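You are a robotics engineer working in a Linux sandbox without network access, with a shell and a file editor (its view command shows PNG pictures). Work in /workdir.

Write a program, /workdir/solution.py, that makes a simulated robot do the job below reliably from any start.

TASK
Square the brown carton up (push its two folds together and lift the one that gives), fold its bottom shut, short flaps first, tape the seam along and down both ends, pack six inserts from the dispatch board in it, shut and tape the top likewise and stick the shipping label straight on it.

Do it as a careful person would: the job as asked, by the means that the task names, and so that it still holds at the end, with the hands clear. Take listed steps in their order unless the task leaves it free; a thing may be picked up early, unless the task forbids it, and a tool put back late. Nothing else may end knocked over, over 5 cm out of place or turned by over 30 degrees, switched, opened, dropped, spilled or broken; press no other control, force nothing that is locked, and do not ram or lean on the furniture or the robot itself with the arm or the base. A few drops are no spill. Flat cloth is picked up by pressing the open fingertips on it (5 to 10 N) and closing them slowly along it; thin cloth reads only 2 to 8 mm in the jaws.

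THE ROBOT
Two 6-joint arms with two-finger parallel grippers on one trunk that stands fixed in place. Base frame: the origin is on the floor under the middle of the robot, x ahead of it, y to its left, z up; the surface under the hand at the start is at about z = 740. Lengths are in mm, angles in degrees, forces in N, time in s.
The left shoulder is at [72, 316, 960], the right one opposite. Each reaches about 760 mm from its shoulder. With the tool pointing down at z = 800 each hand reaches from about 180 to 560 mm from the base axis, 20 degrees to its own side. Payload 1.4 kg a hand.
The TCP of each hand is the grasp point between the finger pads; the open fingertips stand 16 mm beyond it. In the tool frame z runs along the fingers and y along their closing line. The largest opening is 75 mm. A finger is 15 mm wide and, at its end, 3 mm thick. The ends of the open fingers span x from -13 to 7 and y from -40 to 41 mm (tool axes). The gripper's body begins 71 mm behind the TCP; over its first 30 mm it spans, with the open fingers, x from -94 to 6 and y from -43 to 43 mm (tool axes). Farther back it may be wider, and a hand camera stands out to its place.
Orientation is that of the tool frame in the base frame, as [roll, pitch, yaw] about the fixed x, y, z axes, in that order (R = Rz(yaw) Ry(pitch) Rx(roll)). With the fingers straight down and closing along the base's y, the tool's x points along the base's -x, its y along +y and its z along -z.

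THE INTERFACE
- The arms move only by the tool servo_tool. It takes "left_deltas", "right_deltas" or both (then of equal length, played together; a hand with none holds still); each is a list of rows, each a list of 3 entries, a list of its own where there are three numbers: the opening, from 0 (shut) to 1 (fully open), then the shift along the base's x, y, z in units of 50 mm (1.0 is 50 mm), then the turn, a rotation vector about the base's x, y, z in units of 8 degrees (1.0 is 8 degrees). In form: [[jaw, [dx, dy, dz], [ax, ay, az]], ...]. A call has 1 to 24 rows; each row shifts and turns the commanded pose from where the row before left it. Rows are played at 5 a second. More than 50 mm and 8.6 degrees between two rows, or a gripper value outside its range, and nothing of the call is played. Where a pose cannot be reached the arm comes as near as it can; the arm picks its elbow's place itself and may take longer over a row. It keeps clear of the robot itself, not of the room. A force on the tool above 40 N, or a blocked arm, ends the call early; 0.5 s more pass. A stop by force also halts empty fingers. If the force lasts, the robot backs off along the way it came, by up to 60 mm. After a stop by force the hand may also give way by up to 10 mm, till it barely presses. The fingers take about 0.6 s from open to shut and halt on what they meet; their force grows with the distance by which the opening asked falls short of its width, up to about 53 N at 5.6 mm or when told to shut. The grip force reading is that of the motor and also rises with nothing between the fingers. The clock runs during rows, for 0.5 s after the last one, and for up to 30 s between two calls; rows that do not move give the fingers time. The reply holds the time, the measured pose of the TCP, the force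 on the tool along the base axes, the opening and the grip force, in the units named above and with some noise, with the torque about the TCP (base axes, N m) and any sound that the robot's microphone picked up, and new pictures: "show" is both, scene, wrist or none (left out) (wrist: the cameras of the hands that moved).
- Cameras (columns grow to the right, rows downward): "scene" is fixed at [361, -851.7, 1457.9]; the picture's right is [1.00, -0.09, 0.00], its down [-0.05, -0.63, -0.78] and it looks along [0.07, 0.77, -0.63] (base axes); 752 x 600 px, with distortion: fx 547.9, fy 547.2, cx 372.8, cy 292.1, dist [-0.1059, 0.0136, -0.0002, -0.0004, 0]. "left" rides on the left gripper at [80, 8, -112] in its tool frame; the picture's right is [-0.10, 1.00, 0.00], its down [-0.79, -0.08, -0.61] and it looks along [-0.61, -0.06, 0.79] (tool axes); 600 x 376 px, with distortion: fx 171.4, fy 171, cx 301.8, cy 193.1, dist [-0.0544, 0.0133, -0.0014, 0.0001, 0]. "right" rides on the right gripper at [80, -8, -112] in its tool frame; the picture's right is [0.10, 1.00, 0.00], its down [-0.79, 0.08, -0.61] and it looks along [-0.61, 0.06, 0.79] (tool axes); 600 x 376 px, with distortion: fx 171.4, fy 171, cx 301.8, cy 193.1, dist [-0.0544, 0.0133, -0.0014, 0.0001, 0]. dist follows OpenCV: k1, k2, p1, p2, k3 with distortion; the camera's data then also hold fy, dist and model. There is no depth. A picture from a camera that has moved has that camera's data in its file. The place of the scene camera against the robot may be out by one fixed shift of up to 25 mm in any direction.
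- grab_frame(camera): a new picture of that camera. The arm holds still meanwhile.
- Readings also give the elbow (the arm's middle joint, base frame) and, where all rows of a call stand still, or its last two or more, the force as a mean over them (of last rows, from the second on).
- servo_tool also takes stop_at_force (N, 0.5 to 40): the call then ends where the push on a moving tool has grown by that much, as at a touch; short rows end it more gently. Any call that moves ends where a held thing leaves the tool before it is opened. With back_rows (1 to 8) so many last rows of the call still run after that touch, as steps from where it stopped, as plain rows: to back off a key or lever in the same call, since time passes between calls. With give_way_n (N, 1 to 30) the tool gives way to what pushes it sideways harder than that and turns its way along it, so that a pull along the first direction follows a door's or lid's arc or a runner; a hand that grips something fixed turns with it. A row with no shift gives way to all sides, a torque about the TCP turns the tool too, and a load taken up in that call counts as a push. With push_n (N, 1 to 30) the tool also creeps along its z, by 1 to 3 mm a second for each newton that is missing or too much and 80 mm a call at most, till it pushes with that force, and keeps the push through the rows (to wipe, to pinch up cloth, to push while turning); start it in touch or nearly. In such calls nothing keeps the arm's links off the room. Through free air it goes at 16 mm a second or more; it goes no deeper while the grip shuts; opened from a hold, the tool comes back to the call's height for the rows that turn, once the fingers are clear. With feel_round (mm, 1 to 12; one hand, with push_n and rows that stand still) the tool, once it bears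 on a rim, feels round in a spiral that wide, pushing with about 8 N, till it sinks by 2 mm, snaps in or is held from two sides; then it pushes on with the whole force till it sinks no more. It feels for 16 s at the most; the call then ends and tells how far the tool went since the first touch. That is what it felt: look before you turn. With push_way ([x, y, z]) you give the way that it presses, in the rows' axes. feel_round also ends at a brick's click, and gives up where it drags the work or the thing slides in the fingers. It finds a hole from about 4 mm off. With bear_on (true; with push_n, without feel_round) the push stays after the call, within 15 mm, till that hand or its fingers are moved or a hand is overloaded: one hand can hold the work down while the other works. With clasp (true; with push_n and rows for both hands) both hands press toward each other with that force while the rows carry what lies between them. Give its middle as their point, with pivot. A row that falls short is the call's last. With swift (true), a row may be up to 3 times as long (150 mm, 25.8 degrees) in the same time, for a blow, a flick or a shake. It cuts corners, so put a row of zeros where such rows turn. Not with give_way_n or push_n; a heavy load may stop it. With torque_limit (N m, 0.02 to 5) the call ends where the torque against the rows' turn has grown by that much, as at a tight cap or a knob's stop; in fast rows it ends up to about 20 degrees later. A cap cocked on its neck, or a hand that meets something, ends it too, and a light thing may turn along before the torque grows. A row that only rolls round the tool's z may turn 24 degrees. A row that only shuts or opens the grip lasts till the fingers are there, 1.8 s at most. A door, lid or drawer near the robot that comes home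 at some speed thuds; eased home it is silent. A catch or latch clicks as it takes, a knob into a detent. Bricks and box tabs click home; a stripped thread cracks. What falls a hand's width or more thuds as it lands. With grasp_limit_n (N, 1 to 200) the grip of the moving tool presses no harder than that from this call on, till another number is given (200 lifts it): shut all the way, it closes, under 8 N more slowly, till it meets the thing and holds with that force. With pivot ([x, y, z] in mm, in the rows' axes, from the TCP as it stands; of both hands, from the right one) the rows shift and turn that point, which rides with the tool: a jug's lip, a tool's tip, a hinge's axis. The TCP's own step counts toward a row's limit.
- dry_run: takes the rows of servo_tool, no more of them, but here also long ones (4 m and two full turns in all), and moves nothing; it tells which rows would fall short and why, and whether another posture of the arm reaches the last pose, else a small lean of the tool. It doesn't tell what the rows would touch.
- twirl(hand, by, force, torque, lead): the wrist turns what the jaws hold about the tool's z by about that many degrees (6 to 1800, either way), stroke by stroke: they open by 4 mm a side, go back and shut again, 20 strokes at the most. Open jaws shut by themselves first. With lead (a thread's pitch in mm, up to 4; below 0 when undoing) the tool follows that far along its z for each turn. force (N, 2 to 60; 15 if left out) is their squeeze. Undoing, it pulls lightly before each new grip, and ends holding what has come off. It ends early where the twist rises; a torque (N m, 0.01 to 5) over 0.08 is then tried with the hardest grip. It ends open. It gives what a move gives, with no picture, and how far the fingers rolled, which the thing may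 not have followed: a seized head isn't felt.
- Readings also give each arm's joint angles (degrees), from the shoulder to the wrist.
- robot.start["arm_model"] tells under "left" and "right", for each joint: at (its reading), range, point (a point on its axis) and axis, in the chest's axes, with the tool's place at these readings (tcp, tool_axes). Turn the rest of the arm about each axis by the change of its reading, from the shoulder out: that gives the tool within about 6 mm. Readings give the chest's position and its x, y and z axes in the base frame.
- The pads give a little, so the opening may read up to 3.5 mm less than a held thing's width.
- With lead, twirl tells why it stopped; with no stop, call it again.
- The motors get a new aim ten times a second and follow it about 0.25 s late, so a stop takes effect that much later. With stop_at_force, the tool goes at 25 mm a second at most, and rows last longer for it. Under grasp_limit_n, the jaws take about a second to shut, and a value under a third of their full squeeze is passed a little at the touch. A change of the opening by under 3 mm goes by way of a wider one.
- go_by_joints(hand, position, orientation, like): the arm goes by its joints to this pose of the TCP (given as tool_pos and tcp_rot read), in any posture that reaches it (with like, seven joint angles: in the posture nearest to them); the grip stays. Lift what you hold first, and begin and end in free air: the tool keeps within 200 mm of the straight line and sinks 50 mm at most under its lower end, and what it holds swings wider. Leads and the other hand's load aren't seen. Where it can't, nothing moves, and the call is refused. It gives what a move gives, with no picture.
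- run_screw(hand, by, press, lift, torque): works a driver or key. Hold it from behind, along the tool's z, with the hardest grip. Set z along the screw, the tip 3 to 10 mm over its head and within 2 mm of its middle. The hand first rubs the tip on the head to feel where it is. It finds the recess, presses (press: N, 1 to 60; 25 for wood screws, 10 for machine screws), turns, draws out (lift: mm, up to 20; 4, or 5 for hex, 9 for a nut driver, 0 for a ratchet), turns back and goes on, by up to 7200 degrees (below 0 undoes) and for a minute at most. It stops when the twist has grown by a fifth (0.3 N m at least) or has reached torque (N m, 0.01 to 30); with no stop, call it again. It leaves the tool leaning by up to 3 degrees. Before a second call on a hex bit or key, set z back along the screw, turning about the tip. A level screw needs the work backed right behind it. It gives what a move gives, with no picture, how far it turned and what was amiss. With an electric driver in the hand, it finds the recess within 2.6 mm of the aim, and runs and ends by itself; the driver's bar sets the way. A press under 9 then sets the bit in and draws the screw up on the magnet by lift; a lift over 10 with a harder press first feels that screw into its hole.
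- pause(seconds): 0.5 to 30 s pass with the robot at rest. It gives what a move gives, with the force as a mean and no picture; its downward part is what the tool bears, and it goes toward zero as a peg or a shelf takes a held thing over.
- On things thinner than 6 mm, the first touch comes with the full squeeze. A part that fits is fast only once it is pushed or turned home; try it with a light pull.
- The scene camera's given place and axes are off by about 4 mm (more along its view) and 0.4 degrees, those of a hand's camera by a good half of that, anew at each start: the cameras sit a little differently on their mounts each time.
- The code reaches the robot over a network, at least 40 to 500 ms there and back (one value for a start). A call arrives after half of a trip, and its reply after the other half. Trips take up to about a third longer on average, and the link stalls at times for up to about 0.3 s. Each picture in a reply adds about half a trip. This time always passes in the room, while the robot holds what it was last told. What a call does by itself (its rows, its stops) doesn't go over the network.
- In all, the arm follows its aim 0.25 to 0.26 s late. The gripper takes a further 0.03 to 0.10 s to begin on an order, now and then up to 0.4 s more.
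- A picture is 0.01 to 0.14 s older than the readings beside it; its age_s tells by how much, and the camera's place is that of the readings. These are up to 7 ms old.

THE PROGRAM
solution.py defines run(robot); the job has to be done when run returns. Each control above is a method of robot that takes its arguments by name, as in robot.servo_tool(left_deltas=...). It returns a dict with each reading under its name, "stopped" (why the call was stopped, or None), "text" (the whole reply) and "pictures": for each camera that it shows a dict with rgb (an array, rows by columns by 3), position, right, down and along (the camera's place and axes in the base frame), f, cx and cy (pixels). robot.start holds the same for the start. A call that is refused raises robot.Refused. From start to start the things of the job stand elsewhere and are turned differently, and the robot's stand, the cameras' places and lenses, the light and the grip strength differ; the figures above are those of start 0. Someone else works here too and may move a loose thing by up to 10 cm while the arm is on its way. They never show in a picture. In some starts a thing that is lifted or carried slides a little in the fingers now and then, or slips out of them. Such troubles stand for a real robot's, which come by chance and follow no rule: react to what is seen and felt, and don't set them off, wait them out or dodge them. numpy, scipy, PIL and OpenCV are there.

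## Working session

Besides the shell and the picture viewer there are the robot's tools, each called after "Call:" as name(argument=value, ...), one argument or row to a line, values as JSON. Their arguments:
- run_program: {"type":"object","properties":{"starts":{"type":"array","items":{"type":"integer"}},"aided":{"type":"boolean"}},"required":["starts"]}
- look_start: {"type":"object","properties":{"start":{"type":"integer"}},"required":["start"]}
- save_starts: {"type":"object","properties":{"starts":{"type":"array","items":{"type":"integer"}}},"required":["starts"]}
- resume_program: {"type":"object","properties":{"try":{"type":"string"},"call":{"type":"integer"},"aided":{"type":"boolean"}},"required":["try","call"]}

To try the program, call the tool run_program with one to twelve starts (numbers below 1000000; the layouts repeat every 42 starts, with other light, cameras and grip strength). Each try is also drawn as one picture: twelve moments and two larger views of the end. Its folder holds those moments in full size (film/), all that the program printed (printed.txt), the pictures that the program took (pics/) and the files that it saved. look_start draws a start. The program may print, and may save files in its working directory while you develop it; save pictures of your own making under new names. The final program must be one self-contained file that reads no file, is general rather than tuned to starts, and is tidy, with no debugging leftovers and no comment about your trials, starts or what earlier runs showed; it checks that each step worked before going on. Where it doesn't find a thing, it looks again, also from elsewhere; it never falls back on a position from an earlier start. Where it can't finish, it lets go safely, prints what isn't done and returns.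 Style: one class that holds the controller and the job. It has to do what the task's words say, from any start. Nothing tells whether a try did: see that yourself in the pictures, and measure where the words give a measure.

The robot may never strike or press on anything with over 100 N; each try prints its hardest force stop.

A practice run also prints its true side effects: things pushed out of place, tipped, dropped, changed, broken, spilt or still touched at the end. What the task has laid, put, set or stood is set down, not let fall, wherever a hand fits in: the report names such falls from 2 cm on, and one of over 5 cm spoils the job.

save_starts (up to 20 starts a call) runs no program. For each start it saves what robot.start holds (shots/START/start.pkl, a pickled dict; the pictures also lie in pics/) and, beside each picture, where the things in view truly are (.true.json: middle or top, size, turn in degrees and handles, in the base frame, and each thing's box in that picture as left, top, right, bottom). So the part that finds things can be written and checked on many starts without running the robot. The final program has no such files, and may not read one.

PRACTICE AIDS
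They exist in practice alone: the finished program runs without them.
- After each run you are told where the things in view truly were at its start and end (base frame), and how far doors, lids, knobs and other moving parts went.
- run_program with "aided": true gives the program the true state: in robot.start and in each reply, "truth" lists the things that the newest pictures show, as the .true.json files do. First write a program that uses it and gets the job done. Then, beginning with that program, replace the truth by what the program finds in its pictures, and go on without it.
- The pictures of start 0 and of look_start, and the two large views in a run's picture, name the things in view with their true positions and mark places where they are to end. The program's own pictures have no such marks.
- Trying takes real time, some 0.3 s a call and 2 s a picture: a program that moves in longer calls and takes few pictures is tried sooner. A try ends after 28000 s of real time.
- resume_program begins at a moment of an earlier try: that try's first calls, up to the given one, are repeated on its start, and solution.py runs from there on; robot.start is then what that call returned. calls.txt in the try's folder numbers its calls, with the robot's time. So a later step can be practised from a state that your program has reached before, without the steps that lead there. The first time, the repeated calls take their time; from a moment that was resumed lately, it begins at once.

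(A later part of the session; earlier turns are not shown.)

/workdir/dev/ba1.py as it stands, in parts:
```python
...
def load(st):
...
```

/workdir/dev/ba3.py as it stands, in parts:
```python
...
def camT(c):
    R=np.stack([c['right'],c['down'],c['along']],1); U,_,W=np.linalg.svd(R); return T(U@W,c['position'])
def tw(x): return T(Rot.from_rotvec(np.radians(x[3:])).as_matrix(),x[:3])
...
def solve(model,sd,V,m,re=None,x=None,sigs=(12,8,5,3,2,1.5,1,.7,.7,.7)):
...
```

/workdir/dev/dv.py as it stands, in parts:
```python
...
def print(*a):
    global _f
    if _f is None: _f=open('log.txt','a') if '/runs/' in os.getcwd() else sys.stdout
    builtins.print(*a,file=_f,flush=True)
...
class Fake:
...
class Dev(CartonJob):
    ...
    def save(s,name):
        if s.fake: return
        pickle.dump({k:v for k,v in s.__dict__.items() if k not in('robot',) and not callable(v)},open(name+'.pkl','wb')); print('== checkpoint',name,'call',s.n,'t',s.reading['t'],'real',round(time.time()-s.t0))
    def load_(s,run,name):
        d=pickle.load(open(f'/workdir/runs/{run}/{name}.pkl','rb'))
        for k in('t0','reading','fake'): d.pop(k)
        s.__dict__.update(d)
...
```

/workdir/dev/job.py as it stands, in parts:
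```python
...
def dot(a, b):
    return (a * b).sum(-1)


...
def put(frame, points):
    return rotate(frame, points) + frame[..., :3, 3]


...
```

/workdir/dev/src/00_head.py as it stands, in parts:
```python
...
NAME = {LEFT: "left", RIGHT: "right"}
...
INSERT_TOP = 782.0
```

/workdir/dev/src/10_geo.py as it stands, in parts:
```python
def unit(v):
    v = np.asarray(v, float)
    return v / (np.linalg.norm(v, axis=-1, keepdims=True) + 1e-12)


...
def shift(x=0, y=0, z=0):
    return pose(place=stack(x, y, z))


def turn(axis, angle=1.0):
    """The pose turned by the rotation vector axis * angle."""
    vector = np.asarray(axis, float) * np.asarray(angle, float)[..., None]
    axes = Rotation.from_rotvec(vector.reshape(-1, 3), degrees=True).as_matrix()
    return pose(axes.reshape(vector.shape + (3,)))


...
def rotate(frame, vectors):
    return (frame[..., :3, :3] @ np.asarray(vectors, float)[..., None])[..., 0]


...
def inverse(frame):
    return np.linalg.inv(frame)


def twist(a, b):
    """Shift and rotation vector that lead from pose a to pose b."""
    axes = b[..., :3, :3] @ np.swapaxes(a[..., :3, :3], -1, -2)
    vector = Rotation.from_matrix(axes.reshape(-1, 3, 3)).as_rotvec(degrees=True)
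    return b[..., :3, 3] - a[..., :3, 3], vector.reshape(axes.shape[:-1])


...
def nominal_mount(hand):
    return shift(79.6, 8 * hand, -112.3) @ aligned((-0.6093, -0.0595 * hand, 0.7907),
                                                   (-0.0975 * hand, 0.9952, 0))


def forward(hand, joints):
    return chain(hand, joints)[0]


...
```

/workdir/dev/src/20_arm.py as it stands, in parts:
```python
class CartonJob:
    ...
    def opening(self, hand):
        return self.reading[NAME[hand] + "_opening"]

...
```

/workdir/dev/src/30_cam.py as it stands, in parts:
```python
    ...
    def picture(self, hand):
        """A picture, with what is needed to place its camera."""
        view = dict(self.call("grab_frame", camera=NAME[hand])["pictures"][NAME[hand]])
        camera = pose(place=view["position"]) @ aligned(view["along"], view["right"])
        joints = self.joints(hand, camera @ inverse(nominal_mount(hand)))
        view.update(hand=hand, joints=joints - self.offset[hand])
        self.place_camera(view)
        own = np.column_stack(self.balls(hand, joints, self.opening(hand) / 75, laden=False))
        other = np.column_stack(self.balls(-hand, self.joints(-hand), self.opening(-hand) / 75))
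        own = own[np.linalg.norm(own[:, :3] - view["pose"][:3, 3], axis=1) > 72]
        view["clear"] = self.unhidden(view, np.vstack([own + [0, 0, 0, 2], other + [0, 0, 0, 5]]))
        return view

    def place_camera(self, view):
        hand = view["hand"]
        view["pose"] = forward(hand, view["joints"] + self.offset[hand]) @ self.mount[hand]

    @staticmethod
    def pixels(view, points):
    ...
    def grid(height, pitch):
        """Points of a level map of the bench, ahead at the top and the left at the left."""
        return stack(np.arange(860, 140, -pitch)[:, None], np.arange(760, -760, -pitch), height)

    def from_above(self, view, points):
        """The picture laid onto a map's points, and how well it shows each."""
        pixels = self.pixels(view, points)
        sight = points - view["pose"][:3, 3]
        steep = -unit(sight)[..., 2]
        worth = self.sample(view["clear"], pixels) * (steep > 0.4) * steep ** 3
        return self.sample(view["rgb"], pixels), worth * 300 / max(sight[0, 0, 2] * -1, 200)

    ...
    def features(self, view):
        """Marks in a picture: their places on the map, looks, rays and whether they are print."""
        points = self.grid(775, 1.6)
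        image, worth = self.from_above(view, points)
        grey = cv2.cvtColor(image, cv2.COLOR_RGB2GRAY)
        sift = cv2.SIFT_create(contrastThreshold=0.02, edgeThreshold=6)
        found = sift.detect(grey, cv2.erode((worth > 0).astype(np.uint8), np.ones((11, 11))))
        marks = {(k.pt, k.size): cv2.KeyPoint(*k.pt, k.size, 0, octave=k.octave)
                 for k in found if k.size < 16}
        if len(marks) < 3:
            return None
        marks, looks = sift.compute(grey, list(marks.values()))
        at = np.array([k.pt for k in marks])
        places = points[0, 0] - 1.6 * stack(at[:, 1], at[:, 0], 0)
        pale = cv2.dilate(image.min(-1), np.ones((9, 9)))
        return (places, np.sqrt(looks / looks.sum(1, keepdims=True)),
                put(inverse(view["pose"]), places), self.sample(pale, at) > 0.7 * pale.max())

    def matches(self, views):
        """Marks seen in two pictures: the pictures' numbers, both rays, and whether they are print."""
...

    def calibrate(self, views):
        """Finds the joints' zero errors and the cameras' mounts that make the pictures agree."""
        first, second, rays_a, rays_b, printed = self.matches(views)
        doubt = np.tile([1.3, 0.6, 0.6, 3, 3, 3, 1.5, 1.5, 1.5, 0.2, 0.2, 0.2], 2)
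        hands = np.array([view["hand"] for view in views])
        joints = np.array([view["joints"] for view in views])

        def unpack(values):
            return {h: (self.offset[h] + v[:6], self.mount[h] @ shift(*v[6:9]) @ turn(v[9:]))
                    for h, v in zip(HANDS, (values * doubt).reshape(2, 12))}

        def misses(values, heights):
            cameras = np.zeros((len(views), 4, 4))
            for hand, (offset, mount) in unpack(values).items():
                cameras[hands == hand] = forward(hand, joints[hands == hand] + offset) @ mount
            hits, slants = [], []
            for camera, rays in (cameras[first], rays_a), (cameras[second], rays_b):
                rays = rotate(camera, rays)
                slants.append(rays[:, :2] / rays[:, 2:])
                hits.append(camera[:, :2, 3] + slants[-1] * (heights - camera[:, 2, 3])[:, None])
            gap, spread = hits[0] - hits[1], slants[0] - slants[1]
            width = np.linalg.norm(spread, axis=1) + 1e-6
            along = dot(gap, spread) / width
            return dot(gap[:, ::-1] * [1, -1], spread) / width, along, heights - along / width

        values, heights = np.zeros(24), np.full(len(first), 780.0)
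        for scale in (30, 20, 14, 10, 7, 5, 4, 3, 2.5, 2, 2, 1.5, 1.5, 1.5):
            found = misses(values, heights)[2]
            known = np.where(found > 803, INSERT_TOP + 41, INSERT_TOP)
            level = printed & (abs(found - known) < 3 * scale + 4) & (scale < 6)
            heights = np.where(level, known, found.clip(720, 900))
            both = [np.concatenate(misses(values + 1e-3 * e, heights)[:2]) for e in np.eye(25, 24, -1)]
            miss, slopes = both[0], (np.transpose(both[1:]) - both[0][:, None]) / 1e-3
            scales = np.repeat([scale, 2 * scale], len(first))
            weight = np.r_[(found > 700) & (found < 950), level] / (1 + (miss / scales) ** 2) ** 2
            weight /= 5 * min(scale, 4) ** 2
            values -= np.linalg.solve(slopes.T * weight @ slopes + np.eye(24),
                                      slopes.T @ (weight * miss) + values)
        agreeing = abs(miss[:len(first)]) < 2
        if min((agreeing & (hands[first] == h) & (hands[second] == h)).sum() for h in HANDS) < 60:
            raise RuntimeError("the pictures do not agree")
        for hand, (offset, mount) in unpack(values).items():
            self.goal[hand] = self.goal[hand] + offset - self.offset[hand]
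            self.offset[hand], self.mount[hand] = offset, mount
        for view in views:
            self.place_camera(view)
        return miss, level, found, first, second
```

View /tmp/m.png

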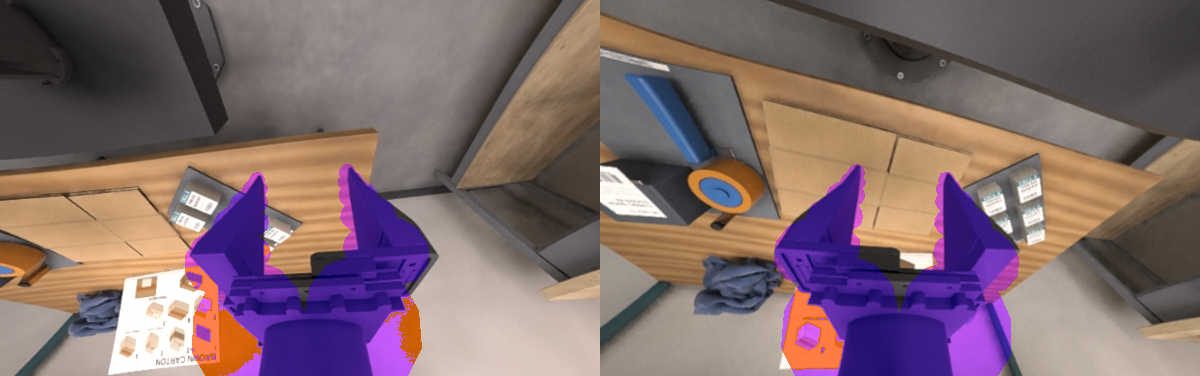

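```bash
cd /workdir/dev; cat > t_cal.py <<'E'
from dv import *
from PIL import Image
c=Dev(Fake(0)); c.load_(sys.argv[1],'toured'); V=c.views
t=time.time(); miss,level,found,a,b=c.calibrate(V); print(time.time()-t,c.offset)
ok=abs(miss[:len(a)])<2
N=np.zeros((len(V),)*2,int); np.add.at(N,(a[ok],b[ok]),1); np.add.at(N,(b[~ok],a[~ok]),1); print(N); print(level.sum(),np.histogram(found[ok],np.arange(720,860,5))[0])
im=[c.from_above(v,c.grid(760,3.2))[0] for v in V]
Image.fromarray(np.vstack([np.hstack(im[i:i+4]) for i in range(0,len(V),4)])).save('/tmp/m.png')
E
python3 t_cal.py 034_start0
```

```text
3.849234104156494 {1: array([ 2. ,  0.5, -0.9, -3.8,  0.2,  0. ]), -1: array([-2.5,  0.2,  0.6, -0.8, -2.4, -8. ])}
[[ 0 43  9  0  4  0  5 38  0  5  0  0  0  0  0  1 14  0  9  0  0  0  0  0]
 [17  0 12  0 17  0  1 37 12  9  0  0  0  0  0  3 14  0  9  0  0  0  0  0]
 [35 37  0  0 21  2 13 30 33 27  1  5  0  0  2  8 13  0  2  3  1  0  1  5]
 [ 0  0  0  0  5  7  1  0  0  1  0  7  1  0  2  1  7  0  1  5  0  1  0  0]
 [23 22 32  2  0  2  2 21  0 33  2 13  3  1  5 39 27  9 55  4  0  4  2  3]
 [ 0  1 24  4  9  0  0  0  0 12  2  4  0  0  0  1  6  0 17  4  0  0 25  2]
 [55 52 35  0 33  2  0 21  0  0  0  3  0  0  0  1  1  7 10  0  0  0  0  1]
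 [21  3 30  0 18  0 24  0  1  8  0  1  0  0  0  4 30  1 18  0  0  0  0  5]
 [24 13 27  0 33  0 31 59  0  1  0  0  0  0  0  0  0  0  0  0  0  0  0  0]
 [ 4  6 10  1  2 10  9  4 18  0  1  3  0  0  0  7 12  5 17  1  0  1  5  0]
 [ 0  0  2  1  7  1  1  0  0  0  0  2  0  0  3  1  3  0  0  7  0  1  0  5]
 [ 3  2  2  7 10  5  0  5  6  1 16  0  0  0  1  4  5  1  4  1  0  1  0  6]
 [ 0  0  0  0  3  1  0  0  0  0  4  1  0  8 10  0  0  0  0  9 13  0  0  0]
 [ 0  0  0  0  1  0  0  0  0  0  0  0  5  0  0  0  0  0  0  0  1  0  0  0]
 [ 0  0  0  3  4  6  1  0  0  1  3  4  3  0  0  0  2  1  0 20  1  3  5  0]
 [ 2  2  8  0  9  0  4  7 18  2  5  3  1  0  4  0 15 22 47  4  0  1  0  8]
 [35 32 23  5 33  5 26 12 43  7  4  3 19  2 31 15  0  1 31  4  0  2  4 15]
 [ 7  1  7  0 16  0  3  5 11  5  1  4  0  0  0 19 17  0 19  0  0  0  0  6]
 [15 20 31  1  4  6  5  9 39  6  4  1  1  2  4 13 28 23  0  4  0  0  4  6]
 [ 0  0  0  1 11  0  0  0  0  0  6  5  2  0 16  5 19  2  5  0  1  4  0  2]
 [ 0  0  0  2  6  1  0  0  0  0 18 14 12  3  8  1  7  0  0  7  0  0  0  0]
 [ 0  0  0  1  0  0  0  0  0  1  3  2 26  9  1  0 14  0  2  1 10  0  0  1]
 [ 0  0 15  5  8 28  0  0  0 21  0  3  1  3  1  5  5  3 18  6  1  2  0  2]
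 [ 4  1 14  3 28  1  5 13 20  5  1  8  0  0  2 17 28  7 29  4  0  1  0  0]]
1472 [  2  11  19  46  61  75  71  35  18  15  20 111 552  58  10   8   5   4  19  31  36   7   5   2   0   2   0]
```

View /tmp/m.png

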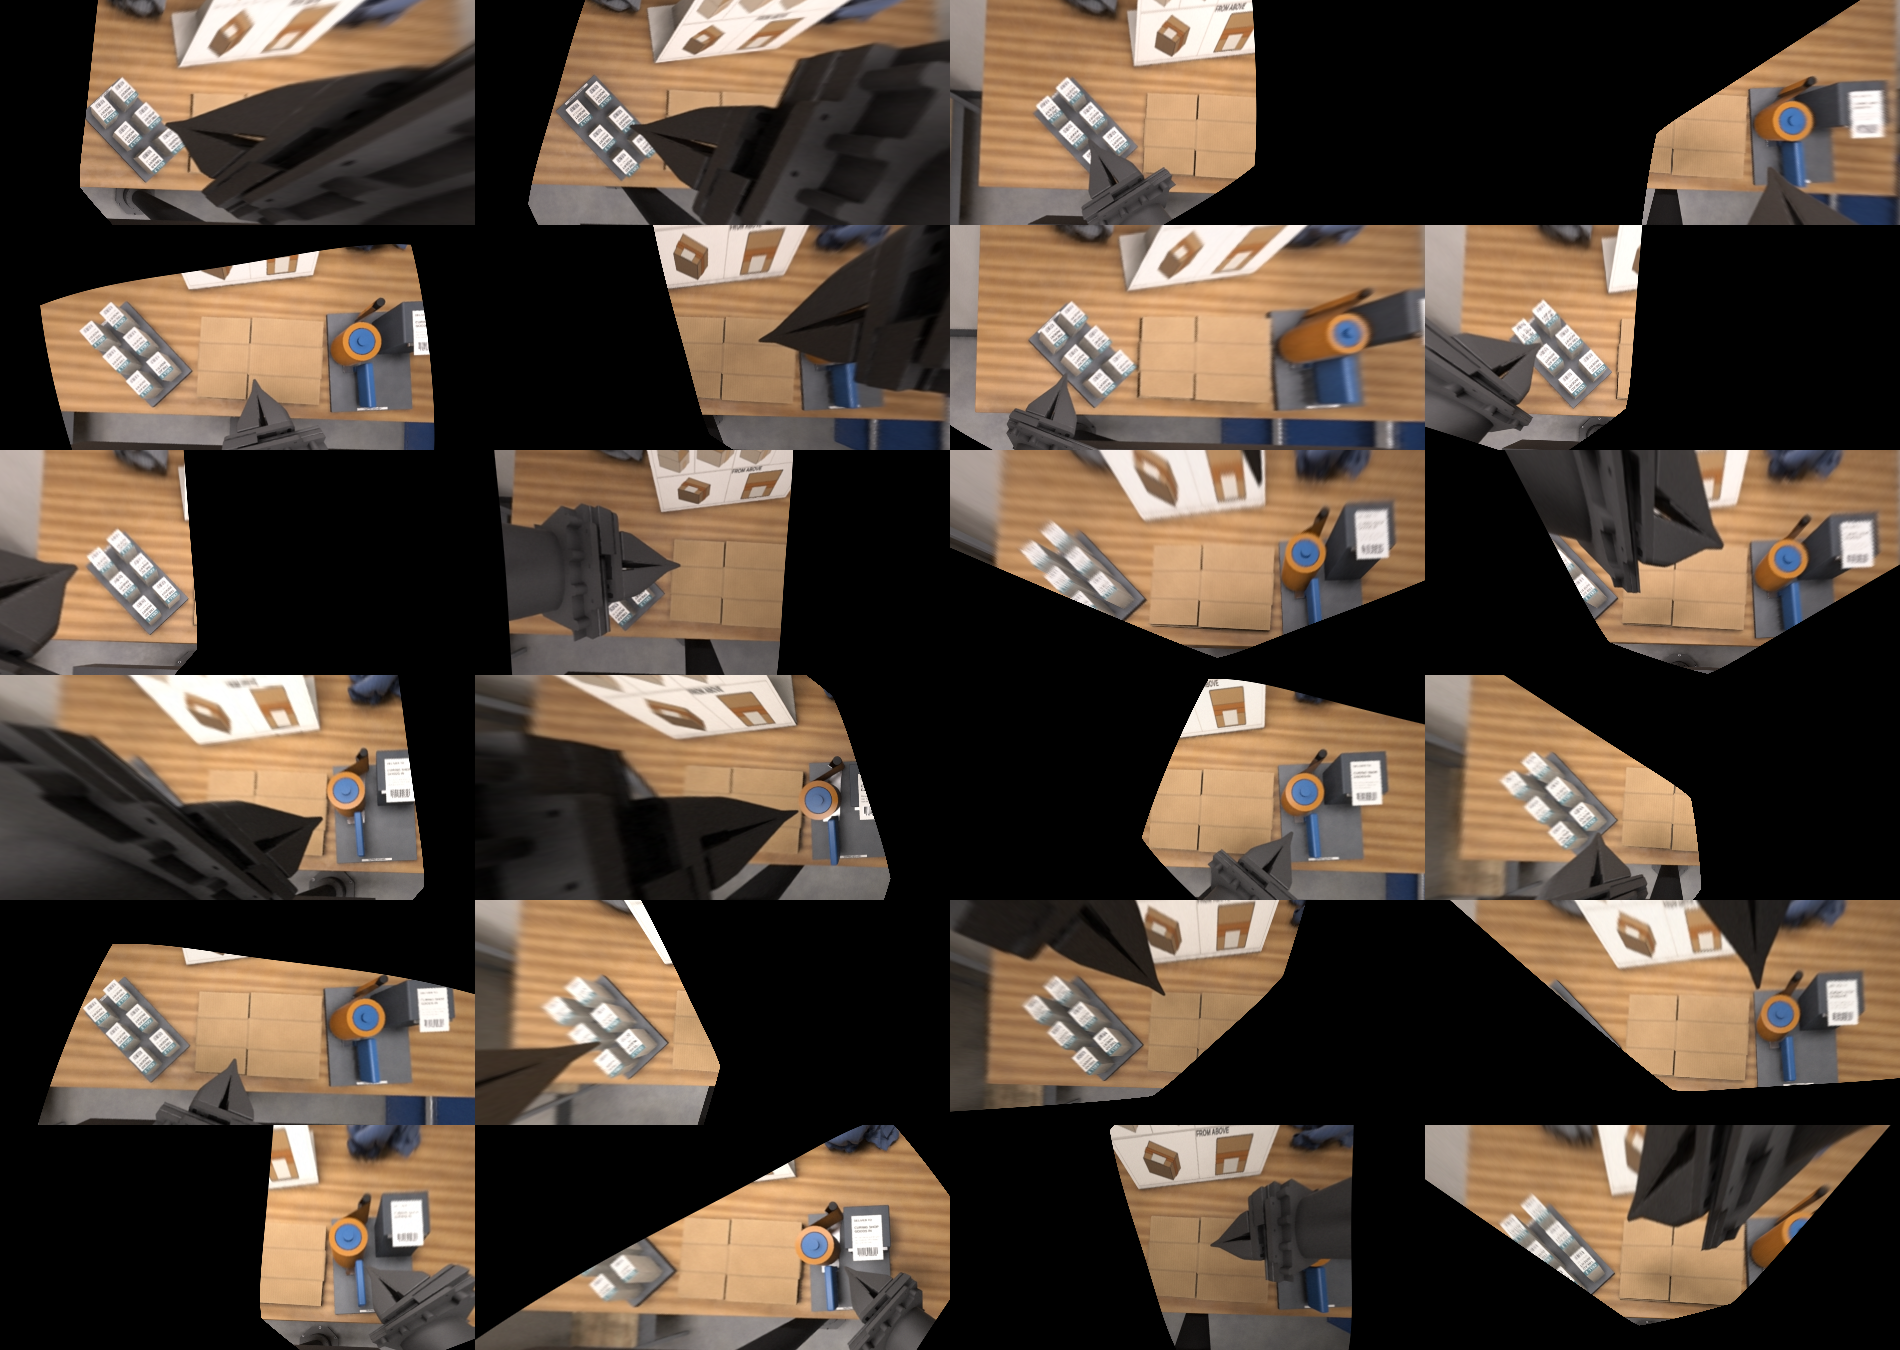

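```bash
cd /workdir/dev; cat > t_cal2.py <<'E'
from dv import *
np.set_printoptions(precision=2)
c=Dev(Fake(0)); c.load_(sys.argv[1],'toured'); V=c.views
m=c.matches(V); c.matches=lambda v:m
for init in (None,{1:np.array([0,.2,-.2,-4.6,.25,-.1]),-1:np.array([0,.05,.1,-.3,-2.55,-7.95])}):
    c.offset={h:np.zeros(6) for h in HANDS}; c.mount={h:nominal_mount(h) for h in HANDS}
    if init: c.offset=dict(init)
    for k in range(2):
        miss,level,found,a,b=c.calibrate(V); e=abs(miss[:len(a)]); print(c.offset,np.median(e).round(2),(e<1).mean().round(2),[twist(nominal_mount(h),c.mount[h]) for h in HANDS])
print([ (round(v['age_s'],2),round(float(np.median(e[(a==i)|(b==i)])),1)) for i,v in enumerate(V)])
E
python3 t_cal2.py 034_start0
```

```text
{1: array([ 1.95,  0.54, -0.88, -3.81,  0.19,  0.02]), -1: array([-2.52,  0.19,  0.56, -0.81, -2.37, -8.04])} 3.13 0.21 [(array([ 0.68, -2.25, -2.  ]), array([ 0.07, -0.09,  0.09])), (array([ 1.58,  0.1 , -2.44]), array([-0.01, -0.27, -0.04]))]
{1: array([ 2.02,  0.64, -0.99, -3.78,  0.22,  0.06]), -1: array([-2.58,  0.2 ,  0.58, -0.79, -2.4 , -8.04])} 3.01 0.21 [(array([ 1.06, -2.47, -2.3 ]), array([ 0.04, -0.11,  0.1 ])), (array([ 2.1 , -0.21, -2.66]), array([-0.02, -0.36, -0.03]))]
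{1: array([ 1.97,  0.57, -0.91, -3.8 ,  0.2 ,  0.06]), -1: array([-2.51,  0.17,  0.59, -0.81, -2.37, -8.05])} 3.12 0.21 [(array([ 0.71, -2.23, -2.1 ]), array([ 0.08, -0.09,  0.09])), (array([ 1.63,  0.1 , -2.3 ]), array([-0.01, -0.27, -0.01]))]
{1: array([ 2.02,  0.64, -0.99, -3.78,  0.22,  0.06]), -1: array([-2.58,  0.19,  0.58, -0.79, -2.4 , -8.07])} 3.02 0.22 [(array([ 1.06, -2.46, -2.31]), array([ 0.04, -0.11,  0.1 ])), (array([ 2.15, -0.15, -2.61]), array([-0.02, -0.36, -0.  ]))]
[(0.03, 3.8), (0.04, 2.8), (0.05, 4.8), (0.05, 2.1), (0.04, 2.1), (0.05, 2.1), (0.03, 4.7), (0.03, 2.2), (0.03, 6.1), (0.03, 1.8), (0.03, 4.4), (0.03, 2.7), (0.03, 3.6), (0.04, 2.8), (0.03, 2.7), (0.04, 1.8), (0.05, 3.2), (0.03, 2.6), (0.02, 2.0), (0.04, 2.4), (0.05, 5.5), (0.04, 3.6), (0.05, 3.1), (0.03, 3.2)]
```

```bash
cd /workdir/dev; cat > t_cal3.py <<'E'
from dv import *
import ba3,kin
np.set_printoptions(precision=2)
c=Dev(Fake(0)); c.load_(sys.argv[1],'toured'); V=c.views
a,b,ra,rb,pr=c.matches(V); m=np.c_[a,b,unit(ra),unit(rb)]
def model(x):
    x=x.reshape(2,12); return np.array([forward(v['hand'],v['joints']+x[HANDS.index(v['hand']),:6])@nominal_mount(v['hand'])@ba3.tw(x[HANDS.index(v['hand']),6:]) for v in V])
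sd=np.tile([1.2,.7,.7,3,3,3,1.5,1.5,1.5,.2,.2,.2],2).astype(float)
x,y,e,C,s=ba3.solve(model,sd,V,m); print(np.median(abs(e)),x.reshape(2,12))
x,y,e,C,s=ba3.solve(model,sd,V,m,x=x,re=[3,3,3,1,1,1],sigs=(5,3,2,1,1,.7,.7)); print(np.median(abs(e)),x.reshape(2,12))
for v,k in zip(V,y): print(v['joints'].round(),k, np.abs(v['pose'][:3,3]-v['position']).max().round(1),np.degrees(np.arccos(v['pose'][:3,2]@unit(v['along']))).round(2))
E
python3 t_cal3.py 034_start0
```

```text
0.5312258370001645 [[ 1.77  1.42 -0.4  -4.99  0.32 -0.04 -1.42  0.1  -0.95 -0.17 -0.19 -0.08]
 [-2.53  1.15  0.55 -1.53 -2.44 -7.78  0.45 -0.15 -2.53 -0.21  0.03 -0.04]]
0.226158420757057 [[ 1.63  0.15 -0.11 -4.22  0.06 -0.12 -1.13 -0.03 -0.2  -0.04 -0.06  0.01]
 [-2.3   0.44  0.14 -0.53 -2.49 -7.83 -0.23  0.6  -0.15 -0.03  0.01 -0.02]]
[ -11.  -19.  141.   29.   78. -104.] [-0.67  0.44  0.93 -0.06 -0.1   0.07] 0.3 0.03
[  -5.   20.   86.   71.   89. -106.] [ 0.06 -0.13  0.22 -0.1   0.11 -0.06] 0.2 0.1
[  45.  -19.  151.   35.  145. -108.] [ 0.19  0.29  0.12 -0.31 -0.1   0.  ] 0.4 0.14
[ 53.  23. 100.  18.  82. -91.] [-0.01  0.86 -0.22  0.25  0.09 -0.16] 0.2 0.08
[ 70.  32.  86.  60. 130. -94.] [-0.41  0.51 -0.31  0.08  0.27  0.04] 0.2 0.1
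[ 48.  51.  45.  75. 102. -23.] [-1.39  0.08 -1.1  -0.01  0.37 -0.32] 0.2 0.03
[-71.  12. 131.  56.  32.  94.] [ 0.09 -0.46 -0.53  0.21  0.07 -0.49] 0.3 0.09
[-40. -23. 164.   2.  50.  92.] [ 0.99  0.24  0.35  0.22 -0.09  0.33] 0.1 0.05
[ -5. -61. 148.  49.  95. 105.] [-0.56  0.01  1.15  0.26 -0.8   0.11] 0.1 0.09
[  8.  30.  75.  72.  61. 105.] [ 0.01  0.35 -1.38  0.32 -0.06 -0.02] 0.2 0.08
[ 71.  46.  49.  62. 121.  89.] [-0.08  0.13 -0.71  0.14  0.4  -0.4 ] 0.3 0.1
[ 49.   6. 129.  -5.  84. 105.] [-0.56 -0.05  1.38  0.17  0.03 -0.19] 0.4 0.07
[  -5.  -44.  142.   46.   92. -103.] [-0.    0.15  0.37  0.26 -0.19  0.01] 0.1 0.07
[  -6.   29.   79.   75.   85. -102.] [ 0.4   0.56 -0.01  0.24 -0.19  0.08] 0.4 0.06
[ 49.  -4. 137.  51. 142. -89.] [ 0.07  0.18  0.11  0.19 -0.21 -0.11] 0.3 0.14
[ 63.  13. 130. -13. 100. -95.] [ 0.05 -0.93  0.76 -0.29 -0.13  0.12] 0.3 0.08
[ 71.  36.  70.  77. 126. -85.] [ 0.69  0.42 -1.15  0.09 -0.09 -0.12] 0.2 0.1
[ 47.  34.  81.  31.  74. -50.] [-0.3  -0.56 -0.33 -0.27  0.21  0.05] 0.2 0.13
[41. 58. 33. 76. 97.  9.] [ 0.47 -0.    0.04 -0.    0.1   0.22] 0.2 0.13
[ 26.   8.  93.  72. 116.  30.] [ 0.07  0.61  0.51  0.18 -0.16  0.2 ] 0.1 0.12
[-60. -10. 153.  25.  39.  79.] [ 0.19  0.16  0.46  0.04 -0.18  0.17] 0.3 0.11
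[-50.  37.  88.  76.  49.  91.] [ 0.14 -0.74 -0.07 -0.16 -0.13 -0.03] 0.3 0.16
[ 18.  35.  89.  47.  69. 107.] [ 0.46 -1.06  0.25 -0.3   0.02  0.  ] 0.2 0.08
[ 50.  16. 126. -10.  95. 103.] [ 0.12 -1.04 -0.84 -0.59 -0.16 -0.03] 0.3 0.05
```

```bash
cd /workdir/dev; python3 - <<'E'
s=open('src/30_cam.py').read()
i=s.index('    def calibrate(')
s=s[:i]+'''    def calibrate(self, views):
        """Finds the joints' zero errors and the cameras' mounts that make the pictures agree.

        Each picture may also turn a little by itself, for the play in the joints.
        """
        first, second, rays_a, rays_b, printed = self.matches(views)
        doubt = np.r_[np.tile([1.5, 0.5, 0.5, 3, 3, 3, 1.2, 1.2, 1.2, 0.2, 0.2, 0.2], 2),
                      np.full(3 * len(views), 0.2)]
        hands = np.array([view["hand"] for view in views])
        joints = np.array([view["joints"] for view in views])

        def unpack(values):
            values = values * doubt
            arms = {h: (v[:6], nominal_mount(h) @ shift(*v[6:9]) @ turn(v[9:]))
                    for h, v in zip(HANDS, values[:24].reshape(2, 12))}
            cameras = turn(values[24:].reshape(-1, 3))
            for hand, (offset, mount) in arms.items():
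                own = hands == hand
                cameras[own] = forward(hand, joints[own] + offset) @ mount @ cameras[own]
            return arms, cameras

        def misses(values):
            """By how many pixels two rays miss, the height where they meet, and pixels per mm of it."""
            cameras = unpack(values)[1]
            a, b = rotate(cameras[first], rays_a), rotate(cameras[second], rays_b)
            base, normal = cameras[second, :3, 3] - cameras[first, :3, 3], np.cross(a, b)
            spans = np.hypot(*(np.linalg.norm(np.cross(base, ray), axis=1) for ray in (a, b)))
            reach = dot(np.cross(base, b), normal) / dot(normal, normal)
            return (171 * dot(base, normal) / spans, cameras[first, 2, 3] + reach * a[:, 2],
                    0.2 * np.linalg.norm(normal, axis=1))

        values = np.zeros(len(doubt))
        for scale in (14, 10, 7, 5, 3.5, 2.5, 2, 1.5, 1.2, 1, 0.8, 0.7, 0.7):
            across, height, gain = misses(values)
            known = np.where(height > (INSERT_TOP + LABEL_TOP) / 2, LABEL_TOP, INSERT_TOP)
            level = printed & (abs(height - known) < 5 * scale + 4) & (scale < 3)
            trials = [misses(values + 1e-3 * e) for e in np.eye(len(values))]
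            miss = np.r_[across, (height - known) * gain]
            slopes = np.array([np.r_[t[0] - across, (t[1] - height) * gain] for t in trials]) / 1e-3
            weight = np.r_[abs(height - 820) < 110 + 10 * scale, level] / (1 + (miss / scale) ** 2) ** 2
            weight /= 3 * min(scale, 2) ** 2
            values -= np.linalg.solve(slopes * weight @ slopes.T + np.eye(len(values)),
                                      slopes @ (weight * miss) + values)
        pairs = (hands[first] + hands[second])[abs(across) < 1]
        if min((pairs == kind).sum() for kind in (-2, 0, 2)) < 40:
            raise RuntimeError("the pictures do not agree")
        arms, cameras = unpack(values)
        for hand, (offset, mount) in arms.items():
            self.goal[hand] = self.goal[hand] + offset - self.offset[hand]
            self.offset[hand], self.mount[hand] = offset, mount
        for view, camera in zip(views, cameras):
            view["pose"] = camera
        return across, level, height, first, second
'''
s=s.replace('''put(inverse(view["pose"]), places), self.sample''','''unit(put(inverse(view["pose"]), places)), self.sample''')
s=s.replace('''        view.update(hand=hand, joints=joints - self.offset[hand])
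        self.place_camera(view)
''','''        view.update(hand=hand, joints=joints - self.offset[hand],
                    pose=forward(hand, joints) @ self.mount[hand])
''').replace('''    def place_camera(self, view):
        hand = view["hand"]
        view["pose"] = forward(hand, view["joints"] + self.offset[hand]) @ self.mount[hand]

''','')
s=s.replace('''        own = own[np.linalg.norm(own[:, :3] - view["pose"][:3, 3], axis=1) > 72]
''','''        slide = np.array([(-4, y, -66, 15) for y in np.linspace(-1, 1, 7) * (22 + 0.45 * self.opening(hand))])
        slide[:, :3] = put(forward(hand, joints), slide[:, :3])
        own = np.vstack([slide, own[np.linalg.norm(own[:, :3] - view["pose"][:3, 3], axis=1) > 72]])
''')
open('src/30_cam.py','w').write(s)
open('src/00_head.py','a').write('LABEL_TOP = 823.0\n')
E
bash build; cat > conv.py <<'E'
from dv import *
np.set_printoptions(precision=2)
import glob
for st in range(7):
    c=Dev(Fake(0)); c.fake=False
    if st<6:
        d=pickle.load(open(f'../runs/032_start{st}/data.pk','rb')); V=[]
        for e in [e for e in d['D'] if e['tag']=='look'][:14]:
            for h in HANDS:
                class R:
                    def grab_frame(s,camera): return dict(e['r'],pictures={camera:e[camera]['cam']},truth=e[camera]['truth'])
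                c.robot=R(); c.command={k:e['cmd'][NAME[k]] for k in HANDS}; V.append(c.picture(h))
    else: c.load_('034_start0','toured'); V=c.views
    t=time.time()
    try: across,level,height,a,b=c.calibrate(V)
    except RuntimeError as e: print(st,e); continue
    print(st,np.median(abs(across)).round(2),level.sum(),np.r_[c.offset[1],c.offset[-1]],round(time.time()-t))
    pickle.dump(V,open(f'/workdir/dev/survey{st}.pk','wb'))
E
python3 conv.py
```

```text
0 0.21 3150 [ 2.18 -0.24 -0.01 -4.58  0.35 -0.12 -2.74 -0.01 -0.17  0.04 -2.44 -8.08] 8
1 0.19 2834 [-0.59 -0.05  0.09  1.65  2.02 -0.38  1.78 -0.11 -0.04 -1.56  1.47 -0.32] 7
2 0.3 2933 [-0.82  0.33  0.12  3.35  1.04  4.04  2.05  0.2  -0.51  0.34  2.26 -1.31] 8
3 0.26 3035 [ 0.05 -0.4   0.43 -4.48 -2.52 -1.4  -0.83 -0.15 -0.03 -1.77  1.17  3.54] 8
4 0.25 2020 [ 0.65 -0.08  0.14 -0.21  1.37  2.53 -0.01 -0.01  0.16  1.03  0.14  4.32] 7
5 0.23 2616 [ 0.02 -0.25  0.51  1.08  1.42  0.04  0.63  0.05 -0.19  0.55  2.31 -0.96] 7
6 0.29 1571 [ 2.06  0.34 -0.51 -4.18  0.2  -0.06 -2.65  0.37  0.19 -0.41 -2.53 -7.98] 6
```

```bash
cd /workdir && ls && ls dev dev/src && wc -l dev/src/*.py dev/dv.py && cat dev/src/00_head.py dev/src/10_geo.py
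```

```text
dev
pics
runs
shots
solution.py
start0
dev:
__pycache__
ba1.py
ba2.py
ba3.py
ba4.py
ba5.py
body.py
build
conv.py
ctl.py
dv.py
fake
fastik.py
geo.py
id1.py
id2.py
job.py
kin.py
lay.py
lay2.py
lg
mont.py
src
survey0.pk
survey1.pk
survey2.pk
survey3.pk
survey4.pk
survey5.pk
survey6.pk
t_cal.py
t_cal2.py
t_cal3.py
views.pk

dev/src:
00_head.py
10_geo.py
20_arm.py
30_cam.py
99_end.py
   37 dev/src/00_head.py
  156 dev/src/10_geo.py
  241 dev/src/20_arm.py
  183 dev/src/30_cam.py
    4 dev/src/99_end.py
   77 dev/dv.py
  698 total
"""Squares up, tapes, packs, shuts and labels a carton with two soft arms.

Lengths are in mm, angles in degrees and forces in N. A pose is a 4 x 4 matrix in the base
frame. A hand is LEFT or RIGHT, which is also the sign of y on its side.
"""
import itertools

import cv2
import numpy as np
from scipy.sparse.csgraph import dijkstra
from scipy.spatial.transform import Rotation

LEFT, RIGHT = HANDS = (1, -1)
NAME = {LEFT: "left", RIGHT: "right"}
X, Y, Z = np.eye(3)

# The arms: link lengths, joint ranges, and how the soft joints behave.
SHOULDER, UPPER_ARM, FOREARM, WRIST_LINK, ELBOW_BEND = 20.0, 264.0, 252.2, 74.1, 13.77
WRIST = np.array([-44.0, 0, -166.2])
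LOW = np.array([-147.0, -87, 21, -87, 4, -117])
HIGH = np.array([172.0, 117, 174, 87, 176, 117])
STIFFNESS = np.array([80.0, 80, 80, 10, 10, 10])  # N m per radian
FRICTION = np.array([0.35, 0.95, 0.95, 0.9, 1.05, 0.9])  # how far a joint trails its aim
FLEX = np.array([0.1, 0.03, 0.04, 0.08, 0.11, 0.12])  # unread yield per degree of that trail

# Points of the shut fingers' end, and balls (x, y, z, radius) that cover the hand.
TIP, HEEL, TOE = np.array([[-3.0, 0, 16], [-13, 0, 16], [7, 0, 16]])
FINGER = np.array([(-8, 1, 12, 4), (2, 1, 12, 4), (-13, 2, 0, 6), (0, 2, 0, 6), (-22, 3, -16, 8),
                   (-3, 5, -16, 9), (-38, 5, -34, 10), (-6, 8, -35, 12), (-72, 6, -58, 11),
                   (-42, 9, -55, 14), (-8, 12, -57, 15)], float)
PALM = np.array([(x, y, -86, 21) for x in (-76, -44, -12) for y in (-25, 25)]
                + [(-44, 0, -120, 35), (-44, 0, -160, 38), (-44, 0, -195, 32), (15, 0, -115, 11),
                   (38, 0, -115, 11), (60, 0, -115, 12), (86, 0, -119, 24)], float)

TABLE = 740.0
INSERT_TOP = 782.0
LABEL_TOP = 823.0


def unit(v):
    v = np.asarray(v, float)
    return v / (np.linalg.norm(v, axis=-1, keepdims=True) + 1e-12)


def stack(*parts):
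    return np.stack(np.broadcast_arrays(*parts), -1).astype(float)


def dot(a, b):
    return (a * b).sum(-1)


def sin(angle):
    return np.sin(np.radians(angle))


def cos(angle):
    return np.cos(np.radians(angle))


def heading(v):
    return np.degrees(np.arctan2(v[..., 1], v[..., 0]))


def wrap(angle, period=360):
    return (angle + period / 2) % period - period / 2


def pose(axes=np.eye(3), place=(0, 0, 0)):
    out = np.zeros(np.broadcast_shapes(np.shape(axes)[:-2], np.shape(place)[:-1]) + (4, 4))
    out[..., :3, :3], out[..., :3, 3], out[..., 3, 3] = axes, place, 1
    return out


def shift(x=0, y=0, z=0):
    return pose(place=stack(x, y, z))


def turn(axis, angle=1.0):
    """The pose turned by the rotation vector axis * angle."""
    vector = np.asarray(axis, float) * np.asarray(angle, float)[..., None]
    axes = Rotation.from_rotvec(vector.reshape(-1, 3), degrees=True).as_matrix()
    return pose(axes.reshape(vector.shape + (3,)))


def aligned(z, x):
    """The pose with this z axis, and its x axis as near to x as can be."""
    z = unit(z)
    y = unit(np.cross(z, x))
    return pose(stack(np.cross(y, z), y, z))


def put(frame, points):
    return rotate(frame, points) + frame[..., :3, 3]


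def rotate(frame, vectors):
    return (frame[..., :3, :3] @ np.asarray(vectors, float)[..., None])[..., 0]


def placed(frame, point, place):
    """The frame, shifted so that this point of it comes to the place."""
    return pose(place=place - put(frame, point)) @ frame


def inverse(frame):
    return np.linalg.inv(frame)


def twist(a, b):
    """Shift and rotation vector that lead from pose a to pose b."""
    axes = b[..., :3, :3] @ np.swapaxes(a[..., :3, :3], -1, -2)
    vector = Rotation.from_matrix(axes.reshape(-1, 3, 3)).as_rotvec(degrees=True)
    return b[..., :3, 3] - a[..., :3, 3], vector.reshape(axes.shape[:-1])


def blend(a, b, share, pivot=(0, 0, 0)):
    share = np.asarray(share, float)
    place = put(a, pivot) + share[..., None] * (put(b, pivot) - put(a, pivot))
    return placed(turn(twist(a, b)[1], share) @ a, pivot, place)


def box_distance(points, box):
    """Signed distance from a box, which is its frame and its half sizes."""
    frame, half = box
    over = np.abs((points - frame[:3, 3]) @ frame[:3, :3]) - half
    return np.linalg.norm(np.maximum(over, 0), axis=-1) + np.minimum(over.max(-1), 0)


def box(frame, low, high):
    return frame @ pose(place=np.add(low, high) / 2), np.subtract(high, low) / 2


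def chain(hand, joints):
    """The tool's pose, and the places of shoulder, elbow, forearm's end and wrist motor."""
    base, lift, elbow, pitch, swing, roll = np.moveaxis(np.asarray(joints, float), -1, 0)
    out = stack(cos(base), -hand * sin(base), 0)
    across = np.cross(Z, out)

    def along(rise):
        return cos(rise)[..., None] * out + sin(rise)[..., None] * Z

    a = np.array([60, 300 * hand, 960]) + SHOULDER * out
    b = a + UPPER_ARM * along(90 - lift)
    c = b + FOREARM * along(90 - lift - elbow + ELBOW_BEND)
    link, under = along(90 - lift - elbow - pitch), along(-lift - elbow - pitch)
    z = sin(swing)[..., None] * link - hand * cos(swing)[..., None] * across
    x = cos(roll)[..., None] * under - hand * sin(roll)[..., None] * np.cross(z, under)
    wrist = c + WRIST_LINK * link
    return placed(aligned(z, x), WRIST, wrist), (a, b, c, wrist - 66 * under)


def nominal_mount(hand):
    return shift(79.6, 8 * hand, -112.3) @ aligned((-0.6093, -0.0595 * hand, 0.7907),
                                                   (-0.0975 * hand, 0.9952, 0))


def forward(hand, joints):
    return chain(hand, joints)[0]


def solve(hand, tool):
    """Joint angles for a pose. Beyond the arm's length the elbow's angle leaves its range."""
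    wrist = put(tool, WRIST) - [60, 300 * hand, 960]
    out = unit(wrist * [1, 1, 0])
    across = np.cross(Z, out)
    x, z = tool[..., :3, 0], tool[..., :3, 2]
    link = unit(z - across * dot(z, across)[..., None])
    end = wrist - WRIST_LINK * link - SHOULDER * out
    span = np.linalg.norm(end, axis=-1)
    bend = (span ** 2 - UPPER_ARM ** 2 - FOREARM ** 2) / (2 * UPPER_ARM * FOREARM)
    bend = np.degrees(np.arccos(np.clip(bend, -1, 1)))
    rise = heading(stack(dot(end, out), end[..., 2])) + heading(
        stack(UPPER_ARM + FOREARM * cos(bend), FOREARM * sin(bend)))
    elbow = bend + ELBOW_BEND - np.maximum(span - UPPER_ARM - FOREARM, 0) / 3
    pitch = wrap(rise - bend - ELBOW_BEND - heading(stack(dot(link, out), link[..., 2])))
    swing = heading(stack(-hand * dot(z, across), dot(z, link)))
    under = np.cross(across, link)
    roll = heading(stack(dot(under, x), -hand * dot(np.cross(under, x), z)))
    return stack(-hand * heading(out), 90 - rise, elbow, pitch, swing, roll)


def jacobian(hand, joints, point):
    """Shift of a point of the tool per degree of each joint, a row for each."""
    joints = np.asarray(joints)[..., None, :]
    return (put(forward(hand, joints + 0.01 * np.eye(6)), point)
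            - put(forward(hand, joints), point)) / 0.01


def lean_for(hand, joints, point, force):
    """How far the joints' aims must lead for this point of the tool to exert the force."""
    torque = dot(jacobian(hand, joints, point), np.asarray(force, float)[..., None, :])
    return np.degrees(np.degrees(torque) / 1000 / STIFFNESS) * (1 + FLEX)
```

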